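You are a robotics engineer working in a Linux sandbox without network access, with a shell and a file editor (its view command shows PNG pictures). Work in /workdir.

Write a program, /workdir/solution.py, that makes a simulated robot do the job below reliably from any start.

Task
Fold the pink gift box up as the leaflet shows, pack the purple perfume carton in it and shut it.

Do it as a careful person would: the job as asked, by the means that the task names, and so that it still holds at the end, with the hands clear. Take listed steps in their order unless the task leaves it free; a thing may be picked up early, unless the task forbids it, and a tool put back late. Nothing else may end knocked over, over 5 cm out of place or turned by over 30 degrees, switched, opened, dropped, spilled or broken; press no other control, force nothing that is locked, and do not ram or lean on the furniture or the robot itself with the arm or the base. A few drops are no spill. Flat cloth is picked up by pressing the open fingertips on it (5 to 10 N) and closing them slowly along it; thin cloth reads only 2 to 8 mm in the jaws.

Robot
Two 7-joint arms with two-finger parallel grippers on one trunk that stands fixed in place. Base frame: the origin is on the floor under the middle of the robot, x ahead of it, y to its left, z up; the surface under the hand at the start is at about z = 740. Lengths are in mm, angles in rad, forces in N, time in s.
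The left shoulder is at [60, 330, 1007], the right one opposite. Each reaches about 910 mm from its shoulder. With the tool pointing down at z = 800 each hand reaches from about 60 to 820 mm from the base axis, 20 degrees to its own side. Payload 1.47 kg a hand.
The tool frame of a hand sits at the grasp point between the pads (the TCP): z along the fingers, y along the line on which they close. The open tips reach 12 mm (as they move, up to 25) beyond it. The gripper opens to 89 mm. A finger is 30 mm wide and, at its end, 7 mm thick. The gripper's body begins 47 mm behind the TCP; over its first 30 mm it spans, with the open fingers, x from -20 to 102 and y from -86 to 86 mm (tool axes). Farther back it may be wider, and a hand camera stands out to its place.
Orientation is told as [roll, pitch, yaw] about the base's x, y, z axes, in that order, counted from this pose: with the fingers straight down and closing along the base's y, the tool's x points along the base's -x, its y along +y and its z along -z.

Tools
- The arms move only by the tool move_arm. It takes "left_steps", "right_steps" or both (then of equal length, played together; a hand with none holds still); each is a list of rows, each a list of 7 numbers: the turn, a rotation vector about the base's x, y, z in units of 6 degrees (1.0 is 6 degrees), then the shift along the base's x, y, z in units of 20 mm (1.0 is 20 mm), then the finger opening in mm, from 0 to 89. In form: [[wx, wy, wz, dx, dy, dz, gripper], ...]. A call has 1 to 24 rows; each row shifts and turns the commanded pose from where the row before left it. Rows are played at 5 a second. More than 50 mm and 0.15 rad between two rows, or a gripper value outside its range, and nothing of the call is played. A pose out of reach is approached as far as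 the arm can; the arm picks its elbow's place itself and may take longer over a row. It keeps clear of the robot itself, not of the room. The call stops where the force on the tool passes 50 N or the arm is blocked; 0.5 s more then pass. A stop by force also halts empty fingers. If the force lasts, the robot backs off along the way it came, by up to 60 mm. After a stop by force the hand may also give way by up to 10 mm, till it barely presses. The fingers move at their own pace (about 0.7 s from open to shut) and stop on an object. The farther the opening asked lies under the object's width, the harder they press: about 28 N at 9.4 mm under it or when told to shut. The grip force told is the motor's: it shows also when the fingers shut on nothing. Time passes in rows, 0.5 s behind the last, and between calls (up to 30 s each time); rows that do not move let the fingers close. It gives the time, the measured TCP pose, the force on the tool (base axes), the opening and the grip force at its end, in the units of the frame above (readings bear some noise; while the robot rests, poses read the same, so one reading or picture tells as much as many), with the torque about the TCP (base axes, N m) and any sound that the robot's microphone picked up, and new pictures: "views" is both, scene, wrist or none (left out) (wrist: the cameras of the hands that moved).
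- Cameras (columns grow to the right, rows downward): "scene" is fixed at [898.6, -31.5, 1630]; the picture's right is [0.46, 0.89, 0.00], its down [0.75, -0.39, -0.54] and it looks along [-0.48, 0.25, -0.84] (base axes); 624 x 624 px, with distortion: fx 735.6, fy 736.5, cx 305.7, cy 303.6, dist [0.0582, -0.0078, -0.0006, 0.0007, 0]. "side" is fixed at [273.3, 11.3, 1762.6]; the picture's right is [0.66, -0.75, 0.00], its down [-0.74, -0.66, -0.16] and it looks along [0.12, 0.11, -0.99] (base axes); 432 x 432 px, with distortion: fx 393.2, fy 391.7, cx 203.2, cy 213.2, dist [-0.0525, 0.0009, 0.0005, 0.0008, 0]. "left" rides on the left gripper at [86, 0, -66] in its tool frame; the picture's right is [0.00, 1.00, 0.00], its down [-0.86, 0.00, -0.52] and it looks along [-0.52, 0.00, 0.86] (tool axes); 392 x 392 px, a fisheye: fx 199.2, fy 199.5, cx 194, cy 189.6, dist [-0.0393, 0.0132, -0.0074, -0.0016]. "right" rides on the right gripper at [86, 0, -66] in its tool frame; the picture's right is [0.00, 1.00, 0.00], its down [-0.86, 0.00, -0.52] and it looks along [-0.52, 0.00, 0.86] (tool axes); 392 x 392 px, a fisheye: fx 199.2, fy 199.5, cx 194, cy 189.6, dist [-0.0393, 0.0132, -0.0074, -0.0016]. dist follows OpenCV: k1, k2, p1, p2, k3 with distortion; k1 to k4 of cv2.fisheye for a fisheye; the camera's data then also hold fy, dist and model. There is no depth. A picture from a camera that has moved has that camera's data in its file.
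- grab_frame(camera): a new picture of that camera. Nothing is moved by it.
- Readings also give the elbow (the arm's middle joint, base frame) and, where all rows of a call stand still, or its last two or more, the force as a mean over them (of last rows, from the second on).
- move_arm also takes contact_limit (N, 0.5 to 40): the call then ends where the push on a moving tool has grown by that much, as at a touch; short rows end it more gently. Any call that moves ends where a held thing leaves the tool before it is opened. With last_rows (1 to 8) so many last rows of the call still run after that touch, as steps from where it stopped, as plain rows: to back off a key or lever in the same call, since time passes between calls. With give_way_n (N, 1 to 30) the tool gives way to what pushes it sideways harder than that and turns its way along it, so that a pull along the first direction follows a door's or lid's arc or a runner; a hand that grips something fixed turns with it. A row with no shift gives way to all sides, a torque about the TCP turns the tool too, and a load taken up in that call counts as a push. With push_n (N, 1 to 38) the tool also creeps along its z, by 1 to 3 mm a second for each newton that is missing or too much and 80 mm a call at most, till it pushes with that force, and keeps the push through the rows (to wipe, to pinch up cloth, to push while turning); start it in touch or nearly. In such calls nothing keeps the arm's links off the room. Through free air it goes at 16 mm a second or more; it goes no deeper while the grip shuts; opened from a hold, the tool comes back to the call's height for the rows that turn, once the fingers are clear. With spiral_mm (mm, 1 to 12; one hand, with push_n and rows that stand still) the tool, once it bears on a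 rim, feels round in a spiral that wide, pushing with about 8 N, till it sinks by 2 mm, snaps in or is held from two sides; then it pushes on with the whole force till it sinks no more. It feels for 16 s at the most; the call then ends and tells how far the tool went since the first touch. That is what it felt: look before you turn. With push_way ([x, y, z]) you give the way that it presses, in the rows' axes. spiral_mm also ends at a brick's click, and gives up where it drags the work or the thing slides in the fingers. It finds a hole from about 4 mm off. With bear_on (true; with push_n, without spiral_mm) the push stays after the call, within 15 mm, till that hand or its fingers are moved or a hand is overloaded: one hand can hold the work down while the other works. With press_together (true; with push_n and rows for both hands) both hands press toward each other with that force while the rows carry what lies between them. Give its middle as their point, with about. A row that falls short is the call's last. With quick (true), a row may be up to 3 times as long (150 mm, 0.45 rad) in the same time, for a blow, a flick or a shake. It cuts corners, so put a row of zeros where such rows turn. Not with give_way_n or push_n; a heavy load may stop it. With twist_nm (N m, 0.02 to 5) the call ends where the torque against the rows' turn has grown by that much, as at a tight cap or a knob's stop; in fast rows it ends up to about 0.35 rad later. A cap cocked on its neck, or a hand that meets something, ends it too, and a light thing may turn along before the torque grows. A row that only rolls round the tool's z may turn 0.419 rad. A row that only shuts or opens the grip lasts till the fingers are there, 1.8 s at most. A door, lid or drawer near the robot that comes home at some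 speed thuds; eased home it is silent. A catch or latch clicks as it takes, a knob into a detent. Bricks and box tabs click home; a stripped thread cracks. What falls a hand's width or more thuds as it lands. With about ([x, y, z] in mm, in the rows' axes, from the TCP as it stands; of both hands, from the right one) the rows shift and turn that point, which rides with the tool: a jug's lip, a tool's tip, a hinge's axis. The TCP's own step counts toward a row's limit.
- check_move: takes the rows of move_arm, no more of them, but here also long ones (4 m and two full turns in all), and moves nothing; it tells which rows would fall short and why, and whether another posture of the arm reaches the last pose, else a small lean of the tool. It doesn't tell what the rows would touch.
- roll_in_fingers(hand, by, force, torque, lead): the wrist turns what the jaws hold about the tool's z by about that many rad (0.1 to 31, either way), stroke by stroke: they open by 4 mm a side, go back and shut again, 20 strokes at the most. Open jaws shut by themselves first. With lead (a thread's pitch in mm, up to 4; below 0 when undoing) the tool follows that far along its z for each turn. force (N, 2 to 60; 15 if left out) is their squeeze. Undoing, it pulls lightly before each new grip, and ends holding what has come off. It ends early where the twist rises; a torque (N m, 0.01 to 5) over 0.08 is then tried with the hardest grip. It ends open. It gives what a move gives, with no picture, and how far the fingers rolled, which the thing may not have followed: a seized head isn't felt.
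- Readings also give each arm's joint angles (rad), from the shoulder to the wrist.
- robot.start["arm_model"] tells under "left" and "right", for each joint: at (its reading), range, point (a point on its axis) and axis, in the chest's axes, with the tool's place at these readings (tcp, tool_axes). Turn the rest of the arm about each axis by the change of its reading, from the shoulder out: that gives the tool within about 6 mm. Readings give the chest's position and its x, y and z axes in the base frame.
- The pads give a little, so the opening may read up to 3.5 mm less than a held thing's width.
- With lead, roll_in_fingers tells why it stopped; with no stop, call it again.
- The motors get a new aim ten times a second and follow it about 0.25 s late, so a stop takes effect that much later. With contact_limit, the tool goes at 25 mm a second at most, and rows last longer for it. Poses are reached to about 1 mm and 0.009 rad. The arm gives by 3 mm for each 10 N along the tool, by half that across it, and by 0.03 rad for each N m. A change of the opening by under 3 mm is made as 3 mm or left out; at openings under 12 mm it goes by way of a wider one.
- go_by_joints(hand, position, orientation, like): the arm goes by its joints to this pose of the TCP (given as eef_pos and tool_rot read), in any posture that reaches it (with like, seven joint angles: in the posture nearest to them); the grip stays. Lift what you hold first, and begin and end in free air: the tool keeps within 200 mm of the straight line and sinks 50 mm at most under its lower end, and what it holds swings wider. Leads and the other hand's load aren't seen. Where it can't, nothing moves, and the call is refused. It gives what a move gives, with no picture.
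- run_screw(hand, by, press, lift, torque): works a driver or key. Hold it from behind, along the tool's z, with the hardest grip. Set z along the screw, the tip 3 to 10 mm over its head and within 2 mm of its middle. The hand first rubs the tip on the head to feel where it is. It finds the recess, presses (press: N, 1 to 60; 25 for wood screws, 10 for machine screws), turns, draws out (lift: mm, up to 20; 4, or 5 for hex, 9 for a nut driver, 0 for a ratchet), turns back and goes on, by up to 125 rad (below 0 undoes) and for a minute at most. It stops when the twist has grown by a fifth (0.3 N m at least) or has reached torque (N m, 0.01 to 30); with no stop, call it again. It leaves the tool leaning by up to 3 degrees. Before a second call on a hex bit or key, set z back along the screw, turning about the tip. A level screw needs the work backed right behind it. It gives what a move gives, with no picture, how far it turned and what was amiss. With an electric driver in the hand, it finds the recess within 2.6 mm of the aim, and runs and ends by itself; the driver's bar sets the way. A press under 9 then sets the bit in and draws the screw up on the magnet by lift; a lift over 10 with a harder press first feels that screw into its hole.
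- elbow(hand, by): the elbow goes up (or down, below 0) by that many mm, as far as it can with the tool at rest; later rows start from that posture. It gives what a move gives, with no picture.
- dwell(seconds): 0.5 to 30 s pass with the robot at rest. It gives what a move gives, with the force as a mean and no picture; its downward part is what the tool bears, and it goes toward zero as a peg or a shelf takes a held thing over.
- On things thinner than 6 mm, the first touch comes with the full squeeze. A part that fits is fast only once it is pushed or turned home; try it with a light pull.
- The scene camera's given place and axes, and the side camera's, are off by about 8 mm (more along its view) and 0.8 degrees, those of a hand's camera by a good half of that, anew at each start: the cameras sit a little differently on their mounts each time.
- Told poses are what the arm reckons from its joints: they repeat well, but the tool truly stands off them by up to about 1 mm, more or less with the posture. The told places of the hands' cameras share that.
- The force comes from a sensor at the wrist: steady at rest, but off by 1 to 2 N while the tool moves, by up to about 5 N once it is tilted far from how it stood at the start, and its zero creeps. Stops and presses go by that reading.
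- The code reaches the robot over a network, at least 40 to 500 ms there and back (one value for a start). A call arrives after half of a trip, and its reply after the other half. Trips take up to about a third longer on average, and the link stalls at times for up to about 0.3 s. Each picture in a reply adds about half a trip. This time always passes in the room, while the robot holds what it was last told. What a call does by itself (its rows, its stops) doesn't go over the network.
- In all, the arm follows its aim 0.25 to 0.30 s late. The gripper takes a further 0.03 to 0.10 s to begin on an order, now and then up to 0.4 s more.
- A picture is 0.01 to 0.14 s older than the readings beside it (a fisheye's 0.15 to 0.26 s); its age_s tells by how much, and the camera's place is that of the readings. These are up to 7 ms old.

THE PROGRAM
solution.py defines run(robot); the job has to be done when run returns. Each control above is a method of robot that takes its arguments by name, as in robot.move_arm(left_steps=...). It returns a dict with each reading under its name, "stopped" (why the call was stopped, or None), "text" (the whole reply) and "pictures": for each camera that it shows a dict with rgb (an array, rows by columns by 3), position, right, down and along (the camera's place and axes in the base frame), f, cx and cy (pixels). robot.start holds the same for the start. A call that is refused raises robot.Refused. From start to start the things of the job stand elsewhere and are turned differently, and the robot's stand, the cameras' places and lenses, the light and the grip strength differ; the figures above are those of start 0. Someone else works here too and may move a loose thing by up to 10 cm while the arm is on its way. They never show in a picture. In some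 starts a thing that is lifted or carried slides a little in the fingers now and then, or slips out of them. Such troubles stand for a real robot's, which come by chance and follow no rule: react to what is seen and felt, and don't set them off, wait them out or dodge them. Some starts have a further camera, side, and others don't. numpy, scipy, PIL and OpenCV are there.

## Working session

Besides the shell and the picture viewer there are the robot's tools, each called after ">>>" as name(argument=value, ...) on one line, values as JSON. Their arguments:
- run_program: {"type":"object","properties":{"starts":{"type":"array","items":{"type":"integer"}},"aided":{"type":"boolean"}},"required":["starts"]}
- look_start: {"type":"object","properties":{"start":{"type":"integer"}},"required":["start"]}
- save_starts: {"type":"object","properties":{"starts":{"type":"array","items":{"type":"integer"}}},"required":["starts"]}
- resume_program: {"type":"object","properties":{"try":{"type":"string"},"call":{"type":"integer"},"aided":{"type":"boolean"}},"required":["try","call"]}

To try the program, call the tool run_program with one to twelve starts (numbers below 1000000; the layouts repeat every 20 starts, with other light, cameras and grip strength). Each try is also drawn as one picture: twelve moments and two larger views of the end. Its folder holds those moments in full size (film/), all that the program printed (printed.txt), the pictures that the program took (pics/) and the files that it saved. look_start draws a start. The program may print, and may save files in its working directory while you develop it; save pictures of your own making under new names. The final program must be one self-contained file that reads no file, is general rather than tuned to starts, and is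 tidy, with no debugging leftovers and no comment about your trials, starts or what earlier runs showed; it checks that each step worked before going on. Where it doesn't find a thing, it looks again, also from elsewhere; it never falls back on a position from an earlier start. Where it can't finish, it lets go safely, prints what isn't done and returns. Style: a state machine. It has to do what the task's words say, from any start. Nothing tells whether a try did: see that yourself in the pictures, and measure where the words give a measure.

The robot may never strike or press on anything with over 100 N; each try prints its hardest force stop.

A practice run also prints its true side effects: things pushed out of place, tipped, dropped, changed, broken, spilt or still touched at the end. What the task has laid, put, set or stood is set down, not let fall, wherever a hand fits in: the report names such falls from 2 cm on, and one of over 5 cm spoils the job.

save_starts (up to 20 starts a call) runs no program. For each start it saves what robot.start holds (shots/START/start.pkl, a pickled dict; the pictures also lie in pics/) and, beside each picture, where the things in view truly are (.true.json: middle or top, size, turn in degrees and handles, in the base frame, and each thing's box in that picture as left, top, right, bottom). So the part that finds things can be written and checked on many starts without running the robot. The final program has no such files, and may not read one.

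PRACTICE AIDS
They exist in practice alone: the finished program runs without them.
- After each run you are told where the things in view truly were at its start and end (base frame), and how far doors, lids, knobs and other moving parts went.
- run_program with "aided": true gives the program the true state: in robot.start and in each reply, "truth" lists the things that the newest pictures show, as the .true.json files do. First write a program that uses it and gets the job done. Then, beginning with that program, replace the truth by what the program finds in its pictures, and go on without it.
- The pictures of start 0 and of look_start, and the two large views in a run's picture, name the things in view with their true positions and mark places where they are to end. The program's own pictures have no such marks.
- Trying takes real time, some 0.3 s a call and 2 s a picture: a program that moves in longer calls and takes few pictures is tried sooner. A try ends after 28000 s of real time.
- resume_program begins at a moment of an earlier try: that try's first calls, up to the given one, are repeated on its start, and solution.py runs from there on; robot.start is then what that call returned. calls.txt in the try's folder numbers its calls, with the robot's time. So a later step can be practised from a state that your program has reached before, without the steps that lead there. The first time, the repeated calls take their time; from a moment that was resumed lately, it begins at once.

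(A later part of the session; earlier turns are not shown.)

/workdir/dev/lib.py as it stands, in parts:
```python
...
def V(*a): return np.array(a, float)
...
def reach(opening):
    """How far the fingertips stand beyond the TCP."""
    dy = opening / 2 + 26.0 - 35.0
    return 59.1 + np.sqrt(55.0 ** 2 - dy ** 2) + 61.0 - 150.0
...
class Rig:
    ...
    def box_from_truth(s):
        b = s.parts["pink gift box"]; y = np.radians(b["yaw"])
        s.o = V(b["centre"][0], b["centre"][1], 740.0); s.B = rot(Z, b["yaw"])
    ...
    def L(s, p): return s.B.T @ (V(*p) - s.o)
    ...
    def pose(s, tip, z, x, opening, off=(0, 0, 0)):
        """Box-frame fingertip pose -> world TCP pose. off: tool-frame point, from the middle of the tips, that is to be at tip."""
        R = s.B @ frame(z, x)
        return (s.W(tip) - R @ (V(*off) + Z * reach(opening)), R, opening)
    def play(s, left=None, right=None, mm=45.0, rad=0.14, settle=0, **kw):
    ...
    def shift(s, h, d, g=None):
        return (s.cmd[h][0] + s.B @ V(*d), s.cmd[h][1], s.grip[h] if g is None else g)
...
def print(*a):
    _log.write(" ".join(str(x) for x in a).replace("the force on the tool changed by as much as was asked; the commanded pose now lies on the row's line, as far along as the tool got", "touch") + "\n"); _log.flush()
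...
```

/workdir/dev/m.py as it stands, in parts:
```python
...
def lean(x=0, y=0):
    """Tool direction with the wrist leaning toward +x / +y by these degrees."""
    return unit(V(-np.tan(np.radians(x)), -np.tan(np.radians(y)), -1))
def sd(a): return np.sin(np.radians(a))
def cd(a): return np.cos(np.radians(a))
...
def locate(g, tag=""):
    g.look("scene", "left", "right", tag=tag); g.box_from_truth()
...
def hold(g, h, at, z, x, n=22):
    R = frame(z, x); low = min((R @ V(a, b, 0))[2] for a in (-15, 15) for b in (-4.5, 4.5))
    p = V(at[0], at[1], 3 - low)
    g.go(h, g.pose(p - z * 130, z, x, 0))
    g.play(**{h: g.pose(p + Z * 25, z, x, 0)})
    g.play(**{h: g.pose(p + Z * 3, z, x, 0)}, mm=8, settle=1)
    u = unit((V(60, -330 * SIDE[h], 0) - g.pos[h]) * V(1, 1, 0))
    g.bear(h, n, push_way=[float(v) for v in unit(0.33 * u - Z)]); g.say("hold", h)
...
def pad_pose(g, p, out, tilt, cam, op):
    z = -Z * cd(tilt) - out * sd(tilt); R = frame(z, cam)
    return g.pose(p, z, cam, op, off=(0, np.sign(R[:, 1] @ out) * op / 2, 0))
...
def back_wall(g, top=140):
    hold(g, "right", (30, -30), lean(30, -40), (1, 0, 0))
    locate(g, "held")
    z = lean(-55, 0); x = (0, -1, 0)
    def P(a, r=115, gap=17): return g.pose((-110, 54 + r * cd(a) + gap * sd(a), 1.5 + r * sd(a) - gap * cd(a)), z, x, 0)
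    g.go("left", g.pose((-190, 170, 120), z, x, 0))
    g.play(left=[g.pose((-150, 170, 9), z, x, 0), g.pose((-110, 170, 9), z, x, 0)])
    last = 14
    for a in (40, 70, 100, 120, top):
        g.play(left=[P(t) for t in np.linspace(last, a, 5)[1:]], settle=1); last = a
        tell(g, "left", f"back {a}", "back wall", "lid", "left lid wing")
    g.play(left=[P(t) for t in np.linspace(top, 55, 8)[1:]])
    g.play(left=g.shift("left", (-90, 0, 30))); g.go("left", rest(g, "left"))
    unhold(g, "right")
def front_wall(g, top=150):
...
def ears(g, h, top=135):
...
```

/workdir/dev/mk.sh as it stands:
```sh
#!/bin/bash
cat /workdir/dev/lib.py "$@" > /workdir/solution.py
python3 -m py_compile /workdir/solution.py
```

```bash
cd /workdir; tail -5 runs/023_start3/calls.txt | cut -c1-150; python3 - <<'E'
s=open('dev/m.py').read()
s=s.replace("z = lean(-55, 0); x = (0, -1, 0)","z = lean(-50, 0); x = (0, -1, 0)")
s=s.replace("g.play(left=[g.pose((-150, 170, 9), z, x, 0), g.pose((-110, 170, 9), z, x, 0)])","g.play(left=g.pose((-145, 175, 15), z, x, 0), settle=1); g.play(left=[g.pose((-140, 175, 5.5), z, x, 0), g.pose((-105, 175, 5.5), z, x, 0)], mm=10)")
s=s.replace("g.pose((-110, 54 + r * cd(a)","g.pose((-105, 54 + r * cd(a)")
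open('dev/m.py','w').write(s)
E
cat > dev/r2.py <<'E'
def run(robot):
    g = Rig(robot); locate(g)
    back_wall(g); locate(g, "back")
    if g.parts["back wall"]["now"] < 30: return
    front_wall(g); locate(g, "front")
    if g.parts["front wall"]["now"] < 11: return
    ears(g, "right"); locate(g, "ears")
    ears(g, "left"); locate(g, "ears")
E
dev/mk.sh dev/m.py dev/r2.py
```

```text
51 102.8 s move_arm
52 106.7 s move_arm
53 106.8 s grab_frame
54 107.0 s grab_frame
55 107.1 s grab_frame
```

>>> resume_program(try="023_start3", call=55, aided=true)

```text
start 3: the program ran to its end; ended at 255 s after 71 calls; force stops 0; side effects: none; picture: runs/024_start3/film.png
truly, at the start (base frame, mm): pink gift box middle [475.0, 142.0, 741.0], turned -97.0 degrees; purple perfume carton middle [557.0, -112.0, 758.0], turned 21.0 degrees; pink gift box inside top [479.0, 142.0, 743.0], turned -97.0 degrees; pink gift box right inner wall middle [452.0, -36.0, 741.0], turned to 0.0 degrees (shut 90.0, open 0.0); pink gift box right wall top middle [456.0, -7.0, 741.0], turned to 0.0 degrees (shut 90.0, open 0.0); pink gift box right back ear middle [539.0, 19.0, 741.0], turned to 0.0 degrees (shut 90.0, open 0.0); pink gift box right outer wall middle [460.0, 23.0, 741.0], turned to -0.0 degrees (shut 90.0, open 0.0); pink gift box right lid wing middle [622.0, 21.0, 741.0], turned to 0.0 degrees (shut 90.0, open 0.0); pink gift box right front ear middle [382.0, 40.0, 741.0], turned to -0.0 degrees (shut 90.0, open 0.0); pink gift box left front ear middle [411.0, 265.0, 741.0], turned to -0.0 degrees (shut 90.0, open 0.0); pink gift box front wall middle [396.0, 152.0, 741.0], turned to 0.0 degrees (shut 90.0, open 0.0); pink gift box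 left outer wall middle [491.0, 261.0, 741.0], turned to -0.0 degrees (shut 90.0, open 0.0); pink gift box back wall middle [555.0, 132.0, 741.0], turned to -0.0 degrees (shut 90.0, open 0.0); pink gift box left wall top middle [494.0, 291.0, 741.0], turned to 0.0 degrees (shut 90.0, open 0.0); pink gift box left inner wall middle [498.0, 320.0, 741.0], turned to 0.0 degrees (shut 90.0, open 0.0); pink gift box lid middle [633.0, 122.0, 741.0], turned to -0.0 degrees (shut 90.0, open 0.0)
truly, at the end (base frame, mm): pink gift box middle [463.0, 65.0, 741.0], turned -87.0 degrees; purple perfume carton middle [466.0, -264.0, 758.0], turned 0.0 degrees; pink gift box inside top [467.0, 65.0, 743.0], turned -87.0 degrees; pink gift box left inner wall middle [455.0, 244.0, 742.0], turned to -0.0 degrees (shut 90.0, open 0.0); pink gift box right inner wall middle [471.0, -114.0, 742.0], turned to -0.0 degrees (shut 90.0, open 0.0); pink gift box left lid wing middle [563.0, 171.0, 835.0], turned to 8.2 degrees (shut 90.0, open 0.0); pink gift box left wall top middle [456.0, 215.0, 742.0], turned to -0.0 degrees (shut 90.0, open 0.0); pink gift box right wall top middle [470.0, -85.0, 742.0], turned to 0.0 degrees (shut 90.0, open 0.0); pink gift box left front ear middle [379.0, 175.0, 742.0], turned to 0.0 degrees (shut 90.0, open 0.0); pink gift box right lid wing middle [575.0, -31.0, 834.0], turned to 0.1 degrees (shut 90.0, open 0.0); pink gift box right front ear middle [389.0, -52.0, 742.0], turned to 0.0 degrees (shut 90.0, open 0.0); pink gift box left outer wall middle [458.0, 185.0, 742.0], turned to 0.1 degrees (shut 90.0, open 0.0); pink gift box right outer wall middle [469.0, -55.0, 742.0], turned to 0.2 degrees (shut 90.0, open 0.0); pink gift box left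 back ear middle [524.0, 181.0, 763.0], turned to 0.1 degrees (shut 90.0, open 0.0); pink gift box right back ear middle [535.0, -45.0, 763.0], turned to 0.2 degrees (shut 90.0, open 0.0); pink gift box lid middle [570.0, 70.0, 833.0], turned to 0.5 degrees (shut 90.0, open 0.0)
truly, parts that move: pink gift box right inner wall turns from 90 (shut) to 0 (open) degrees: 0 at the start, 0 to 0 on the way, -0 at the end; pink gift box right wall top turns from 90 (shut) to 0 (open) degrees: 0 at the start, 0 to 0 on the way, 0 at the end; pink gift box right back ear turns from 90 (shut) to 0 (open) degrees: 0 at the start, 0 to 0.4 on the way, 0.2 at the end; pink gift box right outer wall turns from 90 (shut) to 0 (open) degrees: -0 at the start, -0 to 3.8 on the way, 0.2 at the end; pink gift box right lid wing turns from 90 (shut) to 0 (open) degrees: 0 at the start, 0 to 0.1 on the way, 0.1 at the end; pink gift box right front ear turns from 90 (shut) to 0 (open) degrees: -0 at the start, -0 to -0 on the way, 0 at the end; pink gift box left front ear turns from 90 (shut) to 0 (open) degrees: -0 at the start, -0 to -0 on the way, 0 at the end; pink gift box front wall turns from 90 (shut) to 0 (open) degrees: 0 at the start, 0 to 8.4 on the way, 0.1 at the end
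```

```bash
cd /workdir; dev/lg
```

```text
/workdir/runs/024_start3/
  >  FW=1 LOW=1 ROW=1 box (array([465.,  60.,   1.]), -89.0, 0)
hold           t=124 R tip[ 31.6 -30.1   8.4] F[-1.3  0.6 23.3] w0.0
  > held BW=10 FW=1 LOW=1 ROW=1 box (array([0., 0., 1.]), -89.0, 0)
back 40    [-105.2  153.3   62.5] F [-2.   2.7 -1.8] w 0.0 [37.6, 7.1, 14.2]
back 70    [-104.9  109.1  103.6] F [-1.7  2.7 -2.5] w 0.0 [62.5, 8.0, 17.0]
back 100   [-104.6   50.3  117.3] F [-0.8  3.1 -1.7] w 0.0 [92.2, 7.9, 14.6]
back 120   [-104.4   11.3  110. ] F [-1.1  2.5 -0.5] w 0.0 [111.8, 7.3, 14.2]
back 140   [-105.4  -22.2   88.8] F [-0.7  3.2  0.1] w 0.0 [129.6, 6.6, 19.4]
  > back LLW=8 box (array([ 1., -1.,  1.]), -89.0, 0)
hold           t=196 L tip[-1.3 10.9  5. ] F[-1.3 -6.3 34.9] w0.0
edge           t=211 R tip[ 29.9 -81.    3.3] F[  2.2 -14.5   6.1] w44.4
peeled [ 30.3 -39.3  33.3] [ 0.4 -0.4 -0.1] [0.1, 60.3, 0.6, 0.2, 0.0, None]
free       [ 30.4 -83.5  32.7] F [ 0.3  0.2 -0.3] w 41.5 [0.1]
front 60   [ 34.4 -83.6  32.9] F [ 0.6 -0.3 -0.5] w 0.0 [0.1]
front 100  [ 35.2 -51.1  44.5] F [ 0.5  0.3 -0.2] w 0.0 [0.1]
front 130  [ 34.9 -27.9  34.1] F [0.2 0.1 0. ] w 0.0 [0.1]
front 150  [ 35.1 -19.1  24.9] F [ 0.5 -0.1 -0.3] w 0.0 [0.1]
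  > front LLW=8 lid=0 box (array([-6. , -0.9,  1. ]), -87.0, 0)
```

```bash
cd /workdir; grep -n grab runs/024_start3/calls.txt | cut -c1-40 | tr '\n' ';' | tail -c 700; cat > dev/e10.py <<'E'
def run(robot):
    g = Rig(robot); locate(g)
    hold(g, "left", (0, 12), lean(-35, 12), (0, -1, 0), 34)
    h = "right"; out = V(0, -1, 0); hinge = V(30, -54, 1.5); radius = 53.3; cam = (1, 0, 0)
    e = lambda a: out * cd(a) + Z * sd(a)
    g.go(h, pad_pose(g, hinge + out * 65 + Z * 80, out, 10, cam, 40))
    for tilt, op, force, step, rows in ((8, 42, 12, 3, 1), (8, 42, 17, 3, 1)):
        P = lambda r, z: pad_pose(g, hinge + out * r + Z * (z - 1.5), out, tilt, cam, op)
        pad = lambda: g.L(g.pos[h] + g.R[h] @ V(0, np.sign((g.B.T @ g.R[h])[:, 1] @ out) * g.width[h] / 2, reach(g.width[h])))
        g.play(right=P(radius + 6, 8), settle=2)
        g.play(right=P(radius + 6, -0.3), mm=4, settle=2); print("p0", pad(), g.B.T @ g.F[h])
        g.play(right=[g.shift(h, (0, 0, 0))] * 16, push_n=force, push_way=[float(v) for v in g.B @ -out], views="wrist"); print("p1", pad(), g.B.T @ g.F[h], g.L(g.parts["pink gift box"]["centre"]))
        for a in range(0, 33, step):
            g.play(right=[g.shift(h, radius * (e(a + step * (k + 1) / rows) - e(a))) for k in range(rows)], push_n=force, push_way=[float(v) for v in g.B @ -e(a + step / 2)], views="wrist")
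            t = g.fresh["front wall"]["now"]; F = -g.B.T @ g.F[h]
            print(a + step, g.rep["clock"], "pad", pad(), "F", F, "angle", t, f"edge z {1.5 + radius * sd(t):.1f} Fr {-F @ e(t):.1f} Ft {F @ e(t + 90):.1f}", g.width[h])
            if np.linalg.norm(F) < 2: break
        g.play(right=g.shift(h, (0, -35, 0)), mm=10); g.box_from_truth()
        if t > 20: break
E
dev/mk.sh dev/m.py dev/e10.py
```

```text
grab_frame;35:35 59.9 s grab_frame;36:36 60.0 s grab_frame;53:53 106.8 s grab_frame;54:54 107.0 s grab_frame;55:55 107.1 s grab_frame;56:56 107.2 s grab_frame;57:57 107.4 s grab_frame;58:58 107.5 s grab_frame;64:64 124.2 s grab_frame;65:65 124.3 s grab_frame;66:66 124.5 s grab_frame;73:73 143.0 s grab_frame;75:75 144.8 s grab_frame;77:77 146.5 s grab_frame;79:79 148.3 s grab_frame;81:81 150.1 s grab_frame;90:90 176.8 s grab_frame;91:91 176.9 s grab_frame;92:92 177.1 s grab_frame;106:106 216.6 s grab_frame;110:110 222.3 s grab_frame;112:112 224.3 s grab_frame;114:114 226.2 s grab_frame;116:116 228.2 s grab_frame;124:124 254.6 s grab_frame;125:125 254.8 s grab_frame;126:126 254.9 s grab_frame;
```

>>> resume_program(try="024_start3", call=92, aided=true)

```text
start 3: the program ran to its end; ended at 226 s after 23 calls; force stops 1, the hardest at 50 N; side effects: gift box is still touched; picture: runs/025_start3/film.png
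truly, at the start (base frame, mm): pink gift box middle [475.0, 142.0, 741.0], turned -97.0 degrees; purple perfume carton middle [557.0, -112.0, 758.0], turned 21.0 degrees; pink gift box inside top [479.0, 142.0, 743.0], turned -97.0 degrees; pink gift box right inner wall middle [452.0, -36.0, 741.0], turned to 0.0 degrees (shut 90.0, open 0.0); pink gift box right wall top middle [456.0, -7.0, 741.0], turned to 0.0 degrees (shut 90.0, open 0.0); pink gift box right back ear middle [539.0, 19.0, 741.0], turned to 0.0 degrees (shut 90.0, open 0.0); pink gift box right outer wall middle [460.0, 23.0, 741.0], turned to -0.0 degrees (shut 90.0, open 0.0); pink gift box right lid wing middle [622.0, 21.0, 741.0], turned to 0.0 degrees (shut 90.0, open 0.0); pink gift box right front ear middle [382.0, 40.0, 741.0], turned to -0.0 degrees (shut 90.0, open 0.0); pink gift box left front ear middle [411.0, 265.0, 741.0], turned to -0.0 degrees (shut 90.0, open 0.0); pink gift box front wall middle [396.0, 152.0, 741.0], turned to 0.0 degrees (shut 90.0, open 0.0); pink gift box left outer wall middle [491.0, 261.0, 741.0], turned to -0.0 degrees (shut 90.0, open 0.0); pink gift box back wall middle [555.0, 132.0, 741.0], turned to -0.0 degrees (shut 90.0, open 0.0); pink gift box left wall top middle [494.0, 291.0, 741.0], turned to 0.0 degrees (shut 90.0, open 0.0); pink gift box left inner wall middle [498.0, 320.0, 741.0], turned to 0.0 degrees (shut 90.0, open 0.0); pink gift box lid middle [633.0, 122.0, 741.0], turned to -0.0 degrees (shut 90.0, open 0.0)
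truly, at the end (base frame, mm): pink gift box middle [510.0, 64.0, 741.0], turned -84.0 degrees; purple perfume carton middle [466.0, -264.0, 758.0], turned 0.0 degrees; pink gift box inside top [514.0, 64.0, 743.0], turned -84.0 degrees; pink gift box front wall middle [431.0, 56.0, 742.0], turned to 0.0 degrees (shut 90.0, open 0.0); pink gift box back wall middle [578.0, 70.0, 764.0], turned to 57.9 degrees (shut 90.0, open 0.0); pink gift box right front ear middle [443.0, -57.0, 742.0], turned to 0.0 degrees (shut 90.0, open 0.0); pink gift box left outer wall middle [499.0, 183.0, 742.0], turned to 0.0 degrees (shut 90.0, open 0.0); pink gift box left front ear middle [421.0, 169.0, 742.0], turned to 0.0 degrees (shut 90.0, open 0.0); pink gift box left back ear middle [566.0, 183.0, 763.0], turned to 0.1 degrees (shut 90.0, open 0.0); pink gift box right outer wall middle [522.0, -56.0, 742.0], turned to 0.0 degrees (shut 90.0, open 0.0); pink gift box left wall top middle [496.0, 213.0, 742.0], turned to -0.0 degrees (shut 90.0, open 0.0); pink gift box lid middle [620.0, 74.0, 831.0], turned to 0.5 degrees (shut 90.0, open 0.0); pink gift box right back ear middle [588.0, -43.0, 763.0], turned to 0.2 degrees (shut 90.0, open 0.0); pink gift box right wall top middle [525.0, -85.0, 742.0], turned to 0.0 degrees (shut 90.0, open 0.0); pink gift box left inner wall middle [493.0, 242.0, 742.0], turned to -0.0 degrees (shut 90.0, open 0.0); pink gift box left lid wing middle [608.0, 175.0, 833.0], turned to 8.2 degrees (shut 90.0, open 0.0)
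truly, parts that move: pink gift box right inner wall turns from 90 (shut) to 0 (open) degrees: 0 at the start, 0 to 0 on the way, -0 at the end; pink gift box right wall top turns from 90 (shut) to 0 (open) degrees: 0 at the start, 0 to 0 on the way, 0 at the end; pink gift box right back ear turns from 90 (shut) to 0 (open) degrees: 0 at the start, 0 to 0.4 on the way, 0.2 at the end; pink gift box right outer wall turns from 90 (shut) to 0 (open) degrees: -0 at the start, -0 to 1 on the way, 0 at the end; pink gift box right lid wing turns from 90 (shut) to 0 (open) degrees: 0 at the start, 0 to 0.1 on the way, 0.1 at the end; pink gift box right front ear turns from 90 (shut) to 0 (open) degrees: -0 at the start, -0 to -0 on the way, 0 at the end; pink gift box left front ear turns from 90 (shut) to 0 (open) degrees: -0 at the start, -0 to -0 on the way, 0 at the end; pink gift box front wall turns from 90 (shut) to 0 (open) degrees: 0 at the start, 0 to 3 on the way, 0 at the end
```

```bash
cd /workdir; dev/lg
```

```text
/workdir/runs/025_start3/
  >  LLW=8 box (array([464.,  59.,   1.]), -89.0, 0)
hold           t=197 L tip[-0.2 10.3  4.6] F[-1.  -6.  37.3] w0.0
p0 [  29.5 -113.6    0.6] [0.9 0.4 0.5]
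p1 [  29.7 -106.4    0.6] [  3.7 -12.    4.5] [0. 0. 1.]
3 213.2 pad [  29.7 -106.2    0.7] F [-3.7 11.1 -0.7] angle 0.5 edge z 2.0 Fr 11.1 Ft -0.6 43.2
6 214.1 pad [  29.6 -105.8    2.8] F [-0.9  9.8  1. ] angle 3.0 edge z 4.3 Fr 9.8 Ft 1.5 43.2
   STOPPED: stopped in row 1 (left hand): the force on the tool passed its limit at 50 N (the readings are from after the 
9 215.2 pad [  29.6 -102.7    4.3] F [-0.3 -0.2  0.1] angle 0.8 edge z 2.2 Fr -0.2 Ft 0.1 41.2
p0 [  29.8 -113.     0.8] [ 0.6 -0.4  0.6]
p1 [ 29.4 -66.6   0.8] [ 1.1 -4.5  2.1] [-1.6 39.1  1. ]
3 224.3 pad [ 30.1 -59.6   3.4] F [-0.8  0.5 -1.6] angle -0.0 edge z 1.5 Fr 0.5 Ft -1.6 41.5
```

```bash
cd /workdir; sed -i 's/(0, -1, 0), 34)/(0, -1, 0), 26)/; s/print(a + step, g.rep\["clock"\],/print(a + step, g.B.T @ g.F["left"], g.L(g.parts["pink gift box"]["centre"]),/' dev/e10.py; dev/mk.sh dev/m.py dev/e10.py
```

```text
(no output)
```

>>> resume_program(try="024_start3", call=92, aided=true)

```text
start 3: the program ran to its end; ended at 231 s after 29 calls; force stops 0; side effects: gift box is still touched; picture: runs/026_start3/film.png
truly, at the start (base frame, mm): pink gift box middle [475.0, 142.0, 741.0], turned -97.0 degrees; purple perfume carton middle [557.0, -112.0, 758.0], turned 21.0 degrees; pink gift box inside top [479.0, 142.0, 743.0], turned -97.0 degrees; pink gift box right inner wall middle [452.0, -36.0, 741.0], turned to 0.0 degrees (shut 90.0, open 0.0); pink gift box right wall top middle [456.0, -7.0, 741.0], turned to 0.0 degrees (shut 90.0, open 0.0); pink gift box right back ear middle [539.0, 19.0, 741.0], turned to 0.0 degrees (shut 90.0, open 0.0); pink gift box right outer wall middle [460.0, 23.0, 741.0], turned to -0.0 degrees (shut 90.0, open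 0.0); pink gift box right lid wing middle [622.0, 21.0, 741.0], turned to 0.0 degrees (shut 90.0, open 0.0); pink gift box right front ear middle [382.0, 40.0, 741.0], turned to -0.0 degrees (shut 90.0, open 0.0); pink gift box left front ear middle [411.0, 265.0, 741.0], turned to -0.0 degrees (shut 90.0, open 0.0); pink gift box front wall middle [396.0, 152.0, 741.0], turned to 0.0 degrees (shut 90.0, open 0.0); pink gift box left outer wall middle [491.0, 261.0, 741.0], turned to -0.0 degrees (shut 90.0, open 0.0); pink gift box back wall middle [555.0, 132.0, 741.0], turned to -0.0 degrees (shut 90.0, open 0.0); pink gift box left wall top middle [494.0, 291.0, 741.0], turned to 0.0 degrees (shut 90.0, open 0.0); pink gift box left inner wall middle [498.0, 320.0, 741.0], turned to 0.0 degrees (shut 90.0, open 0.0); pink gift box lid middle [633.0, 122.0, 741.0], turned to -0.0 degrees (shut 90.0, open 0.0)
truly, at the end (base frame, mm): pink gift box middle [474.0, 61.0, 741.0], turned -87.0 degrees; purple perfume carton middle [466.0, -264.0, 758.0], turned 0.0 degrees; pink gift box inside top [478.0, 62.0, 743.0], turned -87.0 degrees; pink gift box front wall middle [393.0, 56.0, 742.0], turned to 0.6 degrees (shut 90.0, open 0.0); pink gift box back wall middle [541.0, 65.0, 765.0], turned to 59.8 degrees (shut 90.0, open 0.0); pink gift box right front ear middle [401.0, -57.0, 742.0], turned to 0.0 degrees (shut 90.0, open 0.0); pink gift box left outer wall middle [466.0, 181.0, 742.0], turned to 0.1 degrees (shut 90.0, open 0.0); pink gift box left back ear middle [533.0, 179.0, 763.0], turned to 0.1 degrees (shut 90.0, open 0.0); pink gift box lid middle [580.0, 68.0, 833.0], turned to 0.6 degrees (shut 90.0, open 0.0); pink gift box left front ear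 middle [388.0, 170.0, 742.0], turned to 0.0 degrees (shut 90.0, open 0.0); pink gift box left wall top middle [464.0, 211.0, 742.0], turned to -0.0 degrees (shut 90.0, open 0.0); pink gift box right outer wall middle [481.0, -58.0, 742.0], turned to 0.2 degrees (shut 90.0, open 0.0); pink gift box right back ear middle [547.0, -48.0, 763.0], turned to 0.2 degrees (shut 90.0, open 0.0); pink gift box left lid wing middle [572.0, 168.0, 835.0], turned to 8.2 degrees (shut 90.0, open 0.0); pink gift box left inner wall middle [463.0, 240.0, 742.0], turned to -0.0 degrees (shut 90.0, open 0.0); pink gift box right lid wing middle [587.0, -33.0, 834.0], turned to 0.1 degrees (shut 90.0, open 0.0)
truly, parts that move: pink gift box right inner wall turns from 90 (shut) to 0 (open) degrees: 0 at the start, 0 to 0 on the way, -0 at the end; pink gift box right wall top turns from 90 (shut) to 0 (open) degrees: 0 at the start, 0 to 0 on the way, 0 at the end; pink gift box right back ear turns from 90 (shut) to 0 (open) degrees: 0 at the start, 0 to 0.2 on the way, 0.2 at the end; pink gift box right outer wall turns from 90 (shut) to 0 (open) degrees: -0 at the start, -0 to 0.3 on the way, 0.2 at the end; pink gift box right lid wing turns from 90 (shut) to 0 (open) degrees: 0 at the start, 0 to 0.1 on the way, 0.1 at the end; pink gift box right front ear turns from 90 (shut) to 0 (open) degrees: -0 at the start, -0 to -0 on the way, 0 at the end; pink gift box left front ear turns from 90 (shut) to 0 (open) degrees: -0 at the start, -0 to -0 on the way, 0 at the end; pink gift box front wall turns from 90 (shut) to 0 (open) degrees: 0 at the start, 0 to 11.9 on the way, 0.6 at the end
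```

```bash
cd /workdir; dev/lg
```

```text
/workdir/runs/026_start3/
  >  LLW=8 box (array([464.,  59.,   1.]), -89.0, 0)
hold           t=197 L tip[-1.6 11.3  5.1] F[ 0.2 -3.7 28.2] w0.0
p0 [  29.9 -113.8    1. ] [ 0.4 -1.4  3.3]
p1 [  30.4 -106.5    0.8] [  2.9 -11.9   6.5] [0. 0. 1.]
3 [-0.4 -1.1 26.6] [-1.  2.  1.] pad [  30.3 -104.3    0.8] F [-1.4  7.2  0.4] angle 0.5 edge z 2.0 Fr 7.2 Ft 0.5 42.0
6 [-0.8  0.  26.3] [-0.9  3.   1. ] pad [  30.5 -103.     2.1] F [-1.4  8.4  1.3] angle 2.0 edge z 3.4 Fr 8.4 Ft 1.6 42.4
9 [-0.8  0.1 26. ] [-0.9  3.   1. ] pad [  30.6 -102.9    4.3] F [-2.2 10.   0.9] angle 4.2 edge z 5.4 Fr 9.9 Ft 1.6 42.8
12 [-1.3  0.7 27.7] [-0.9  4.   1. ] pad [  31.  -100.7    7.3] F [-1.5  9.1  1.1] angle 7.3 edge z 8.3 Fr 8.9 Ft 2.3 42.4
15 [-0.9  1.2 27. ] [-0.9  4.   1. ] pad [  30.8 -100.6    8.8] F [-2.5 11.7  1.6] angle 9.0 edge z 9.8 Fr 11.4 Ft 3.4 42.8
18 [-0.7  2.  26.4] [-0.9  5.   1. ] pad [ 31.  -99.9  11.6] F [-2.8 12.3  1.7] angle 11.9 edge z 12.5 Fr 11.6 Ft 4.2 43.2
21 [-1.3  2.4 26.6] [-0.9  6.   1. ] pad [ 30.8 -90.5  17.4] F [-0.1  0.1 -0.2] angle 0.0 edge z 1.5 Fr 0.1 Ft -0.2 40.8
p0 [  29.5 -112.3    0.7] [ 1.4 -0.6  2.1]
p1 [  29.1 -106.3    0.6] [  3.9 -17.    8.6] [0. 0. 1.]
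3 [-1.5  4.1 25.6] [-0.9  2.   1. ] pad [  29.  -104.3    1. ] F [-2.8 12.7 -2.3] angle -0.0 edge z 1.5 Fr 12.7 Ft -2.3 44.4
6 [-1.5  4.1 25.4] [-0.9  2.   1. ] pad [  29.  -104.2    1.8] F [-1.8 12.8  0.5] angle 0.8 edge z 2.2 Fr 12.8 Ft 0.7 44.4
9 [-1.9  4.5 25.5] [-0.8  4.   1. ] pad [ 29.7 -93.3   7.4] F [-0.2  0.1  0.4] angle 0.6 edge z 2.1 Fr 0.1 Ft 0.4 42.0
```

```bash
cd /workdir; ls dev runs
```

```text
dev:
cam.py
e1.py
e10.py
e2.py
e3.py
e4.py
e5.py
e6.py
e7.py
e8.py
e9.py
lg
lib.py
m.py
mk.sh
mont.py
r1.py
r2.py
t_ik.py
tv.py

runs:
002_start5
003_start0
004_start0
005_start0
006_start0
007_start0
008_start0
009_start0
010_start0
011_start0
012_start7
013_start3
014_start7
015_start3
016_start3
017_start3
018_start3
019_start3
020_start3
021_start5
022_start1
022_start14
023_start3
024_start3
025_start3
026_start3
```

```bash
cd /workdir; cat dev/lib.py; cat dev/mk.sh dev/lg
```

```text
import numpy as np, cv2, json
from scipy.spatial.transform import Rotation as Rot
np.set_printoptions(precision=1, suppress=True, linewidth=170)
R0 = np.diag([-1.0, 1.0, -1.0])
HANDS = ("left", "right")
def V(*a): return np.array(a, float)
def unit(v): v = np.asarray(v, float); return v / np.linalg.norm(v)
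def rot(axis, deg): return Rot.from_rotvec(unit(axis) * np.radians(deg)).as_matrix()
X, Y, Z = np.eye(3)
def reach(opening):
    """How far the fingertips stand beyond the TCP."""
    dy = opening / 2 + 26.0 - 35.0
    return 59.1 + np.sqrt(55.0 ** 2 - dy ** 2) + 61.0 - 150.0
def frame(z, x):
    z = unit(z); x = unit(np.asarray(x, float) - z * np.dot(x, z))
    return np.column_stack([x, np.cross(z, x), z])

class Rig:
    def __init__(s, robot):
        s.r = robot; s.parts = {}; s.n = 0; s.loose = set()
        s.take(robot.start)
        s.cmd = {h: (s.pos[h].copy(), s.R[h].copy()) for h in HANDS}
        s.grip = {h: float(np.clip(round(s.width[h]), 0, 89)) for h in HANDS}
        for h in HANDS:
            if s.grip[h] < 2: s.grip[h] = 0.0
        s.o = V(0, 0, 740); s.B = np.eye(3)
    def take(s, rep):
        s.rep = rep
        if "left_eef_pos" in rep:
            s.pos = {h: V(*rep[h + "_eef_pos"]) for h in HANDS}
            s.R = {h: Rot.from_euler("xyz", rep[h + "_tool_rot"]).as_matrix() @ R0 for h in HANDS}
            s.F = {h: V(*rep[h + "_ft_force"]) for h in HANDS}
            s.width = {h: rep[h + "_grip_width"] for h in HANDS}
        t = rep.get("truth")
        if t:
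            s.truth = t
            things = t["things"] if isinstance(t, dict) and "things" in t else t
            s.fresh = {}
            if isinstance(things, dict):
                things = [x for v in things.values() for x in (v["things"] if isinstance(v, dict) else v)]
            for x in things:
                s.fresh[x["name"].replace("pink gift box ", "")] = x
            s.parts.update(s.fresh)
        return rep
    def box_from_truth(s):
        b = s.parts["pink gift box"]; y = np.radians(b["yaw"])
        s.o = V(b["centre"][0], b["centre"][1], 740.0); s.B = rot(Z, b["yaw"])
    def W(s, p): return s.o + s.B @ V(*p)
    def L(s, p): return s.B.T @ (V(*p) - s.o)
    def tip(s, h): return s.L(s.pos[h] + s.R[h][:, 2] * reach(s.width[h]))
    def pose(s, tip, z, x, opening, off=(0, 0, 0)):
        """Box-frame fingertip pose -> world TCP pose. off: tool-frame point, from the middle of the tips, that is to be at tip."""
        R = s.B @ frame(z, x)
        return (s.W(tip) - R @ (V(*off) + Z * reach(opening)), R, opening)
    def play(s, left=None, right=None, mm=45.0, rad=0.14, settle=0, **kw):
        ways = {h: w for h, w in (("left", left), ("right", right)) if w}
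        for h in ways:
            if isinstance(ways[h], tuple): ways[h] = [ways[h]]
        n = max(len(w) for w in ways.values())
        cur = {h: (*s.cmd[h], s.grip[h]) for h in ways}
        seq = {h: [] for h in ways}
        for i in range(n):
            nxt = {h: w[min(i, len(w) - 1)] for h, w in ways.items()}
            k = 1
            for h in ways:
                k = max(k, int(np.ceil(np.linalg.norm(nxt[h][0] - cur[h][0]) / mm)), int(np.ceil(Rot.from_matrix(nxt[h][1] @ cur[h][1].T).magnitude() / rad)))
            for h in ways:
                w = Rot.from_matrix(nxt[h][1] @ cur[h][1].T).as_rotvec()
                for j in range(1, k + 1):
                    seq[h].append((cur[h][0] + (nxt[h][0] - cur[h][0]) * j / k, Rot.from_rotvec(w * j / k).as_matrix() @ cur[h][1], nxt[h][2]))
            cur = nxt
        for h in ways: seq[h] += [seq[h][-1]] * settle
        total = len(next(iter(seq.values())))
        for a in range(0, total, 24):
            args = {}
            for h in ways:
                p, R = s.cmd[h]; rows = []
                for q, Q, g in seq[h][a:a + 24]:
                    rows.append([*map(float, Rot.from_matrix(Q @ R.T).as_rotvec() / np.radians(6)), *map(float, (q - p) / 20), float(g)])
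                    p, R = q, Q
                args[h + "_steps"] = rows; s.cmd[h] = (p, R); s.grip[h] = g
            k2 = dict(kw)
            if a + 24 < total: k2.pop("views", None)
            rep = s.take(s.r.move_arm(**args, **k2))
            last = a + 24 >= total or rep["stopped"]
            for h in ways:
                e = np.linalg.norm(s.pos[h] - s.cmd[h][0]); er = Rot.from_matrix(s.R[h] @ s.cmd[h][1].T).magnitude()
                if (e > 6 or er > 0.06) and "push_n" not in kw and not rep["stopped"] and h not in s.loose: print("   OFF", h, round(e, 1), round(er, 3), s.extra()[:150])
                if last: s.cmd[h] = (s.pos[h].copy(), s.R[h].copy())
                (s.loose.add if "push_n" in kw else s.loose.discard)(h)
            if rep["stopped"]:
                print("   STOPPED:", rep["stopped"][:110]); break
        return rep
    def extra(s):
        return " | ".join(l for l in s.rep["text"].split("\n") if not l.startswith(("left_", "right_", "chest", "clock")))[:400]
    def shift(s, h, d, g=None):
        return (s.cmd[h][0] + s.B @ V(*d), s.cmd[h][1], s.grip[h] if g is None else g)
    def say(s, tag, *hands):
        print(f"{tag:14s} t={s.rep.get('clock', 0):.0f}", *[f"{h[0].upper()} tip{s.tip(h)} F{s.B.T @ s.F[h]} w{s.width[h]:.1f}" for h in (hands or HANDS)])
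    def look(s, *cams, tag=""):
        got = {}
        for c in cams or ("scene",):
            try: s.take(s.r.grab_frame(camera=c))
            except s.r.Refused: continue
            got.update(getattr(s, "fresh", {}))
        short = lambda n: "".join(w[0] for w in n.split()).upper() if n != "lid" else "lid"
        b = got.get("pink gift box")
        print("  >", tag, " ".join(f"{short(n)}={x['now']:.0f}" for n, x in sorted(got.items()) if "now" in x and abs(x["now"]) >= 0.5), "box", (s.L(b["centre"]), b["yaw"], b["tilt"]) if b else None)

class Arm:
    def __init__(s, model, chest):
        s.q0 = V(*model["at"]); s.lim = np.array(model["range"]); s.pt = np.array(model["point"]) + chest
        s.ax = np.array([unit(a) for a in model["axis"]]); s.tcp = V(*model["tcp"]) + chest
        u, _, vt = np.linalg.svd(np.array(model["tool_axes"]).T); s.T = u @ vt
    def fk(s, q):
        R = np.eye(3); t = np.zeros(3); pts = []; axs = []
        turns = Rot.from_rotvec(s.ax * (q - s.q0)[:, None]).as_matrix()
        for i in range(7):
            pts.append(R @ s.pt[i] + t); axs.append(R @ s.ax[i])
            t = t + R @ (s.pt[i] - turns[i] @ s.pt[i]); R = R @ turns[i]
        return R @ s.tcp + t, R @ s.T, np.array(pts), np.array(axs)
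    def ik(s, p, R, q, n=60, pull=0.3):
        q = V(*q)
        for i in range(n):
            a, A, pts, axs = s.fk(q)
            e = np.r_[(p - a) / 300, Rot.from_matrix(R @ A.T).as_rotvec()]
            J = np.vstack([np.cross(axs, a - pts).T / 300, axs.T])
            Ji = J.T @ np.linalg.inv(J @ J.T + 1e-3 * np.eye(6))
            up = np.r_[np.cross(axs[:3], pts[3] - pts[:3])[:, 2] / 300, 0, 0, 0, 0]
            want = up * 2 - np.clip(q - (s.lim[:, 1] - 0.4), 0, 9) * 3 + np.clip((s.lim[:, 0] + 0.4) - q, 0, 9) * 3 - V(0, 0, .15, 0, .05, 0, 0) * q
            d = Ji @ e + (np.eye(7) - np.linalg.pinv(J) @ J) @ want * (pull if i < n - 8 else 0)
            q = np.clip(q + d * min(1, 0.4 / (np.abs(d).max() + 1e-9)), s.lim[:, 0] + 0.03, s.lim[:, 1] - 0.03)
        return q, np.linalg.norm(e)
    def best(s, p, R):
        out = []
        az = np.arctan2(p[1] - s.pt[0][1], p[0] - s.pt[0][0]) * s.ax[0][2]
        for q7 in (-2, 0, 2):
            q, e = s.ik(p, R, V(az, 0, 0, 1.4, 0, 1.4, q7))
            out.append((e * 1000 - s.fk(q)[2][3][2] / 100 + abs(q[6]) * 0.1, q, e))
        return min(out, key=lambda o: o[0])[1:]

def _arms(s):
    if not hasattr(s, "arm"):
        m = s.r.start.get("arm_model") or __import__("pickle").load(open("/workdir/shots/0/start.pkl", "rb"))["arm_model"]
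        s.arm = {h: Arm(m[h], V(0, 0, 1007)) for h in HANDS}
    return s.arm
def _jump(s, h, pose):
    p, R, g = pose
    q, e = _arms(s)[h].best(p, R)
    if e > 0.01: print("   IK poor", h, e, np.round(q, 2))
    s.take(s.r.go_by_joints(hand=h, position=[float(v) for v in p], orientation=[float(v) for v in Rot.from_matrix(R @ R0.T).as_euler("xyz")], like=[float(v) for v in q]))
    if s.rep["stopped"]: print("   JUMP STOPPED", s.rep["stopped"])
    s.cmd[h] = (p.copy(), R.copy())
    if g != s.grip[h]: s.play(**{h: pose})
Rig.jump = _jump

_log = open("log.txt", "w")
def print(*a):
    _log.write(" ".join(str(x) for x in a).replace("the force on the tool changed by as much as was asked; the commanded pose now lies on the row's line, as far along as the tool got", "touch") + "\n"); _log.flush()
def _bear(s, h, n=20, **kw):
    s.play(**{h: [s.shift(h, (0, 0, 0))] * 8}, push_n=n, bear_on=True, **kw)
Rig.bear = _bear
def _go(s, h, pose):
    """Straight move if the joints allow it, else by joints."""
    arm = _arms(s)[h]; q = V(*s.rep[h + "_joint angles"]) if h + "_joint angles" in s.rep else s.q[h]
    goal, e = arm.best(pose[0], pose[1])
    p0, A = s.cmd[h]; w = Rot.from_matrix(pose[1] @ A.T).as_rotvec(); ok = True
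    n = 1 + int(np.linalg.norm(w) / 0.3 + np.linalg.norm(pose[0] - p0) / 100)
    for k in range(1, n + 1):
        q, e = arm.ik(p0 + (pose[0] - p0) * k / n, Rot.from_rotvec(w * k / n).as_matrix() @ A, q, n=12, pull=0.1)
        ok &= e < 0.01
    if ok and np.abs(q - goal).max() < 0.6: s.play(**{h: pose})
    else:
        q0 = s.q[h]; n = 1 + int(np.abs(goal - q0).max() / 0.3)
        s.play(**{h: [(p0 + (pose[0] - p0) * k / n, arm.fk(q0 + (goal - q0) * k / n)[1], pose[2]) for k in range(1, n)] + [pose]})
Rig.go = _go
_take = Rig.take
def _take2(s, rep):
    if "left_joint angles" in rep: s.q = {h: V(*rep[h + "_joint angles"]) for h in HANDS}
    return _take(s, rep)
Rig.take = _take2
FINGER = np.array([(4.5, 0), (10.5, -7), (10.5, -40), (-10.5, -40), (-10.5, -7), (-4.5, 0)])
def push_point(theta, tilt, rtip, R=53.0):
    """2D: hinge at the origin, panel flat along -u, turning up toward +u. The tool points along (sin tilt, -cos tilt).
    Returns where the tip's middle is when the closed fingers touch the outer face."""
    th, t = np.radians(theta), np.radians(tilt)
    e = V(-np.cos(th), np.sin(th)); n = V(np.sin(th), np.cos(th))
    z = V(np.sin(t), -np.cos(t)); y = V(np.cos(t), np.sin(t))
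    P = FINGER[:, :1] * y + FINGER[:, 1:] * z
    P = np.vstack([a + (b - a) * np.linspace(0, 1, 60)[:, None] for a, b in zip(P, np.roll(P, -1, 0))])
    ok = P @ e + rtip <= R
    return e * rtip - n * (1.5 + (P @ n)[ok].max())
#!/bin/bash
cat /workdir/dev/lib.py "$@" > /workdir/solution.py
python3 -m py_compile /workdir/solution.py
#!/bin/bash
for d in $(ls -d /workdir/runs/*/ | tail -${1:-1}); do echo $d; cat $d/log.txt; done
```

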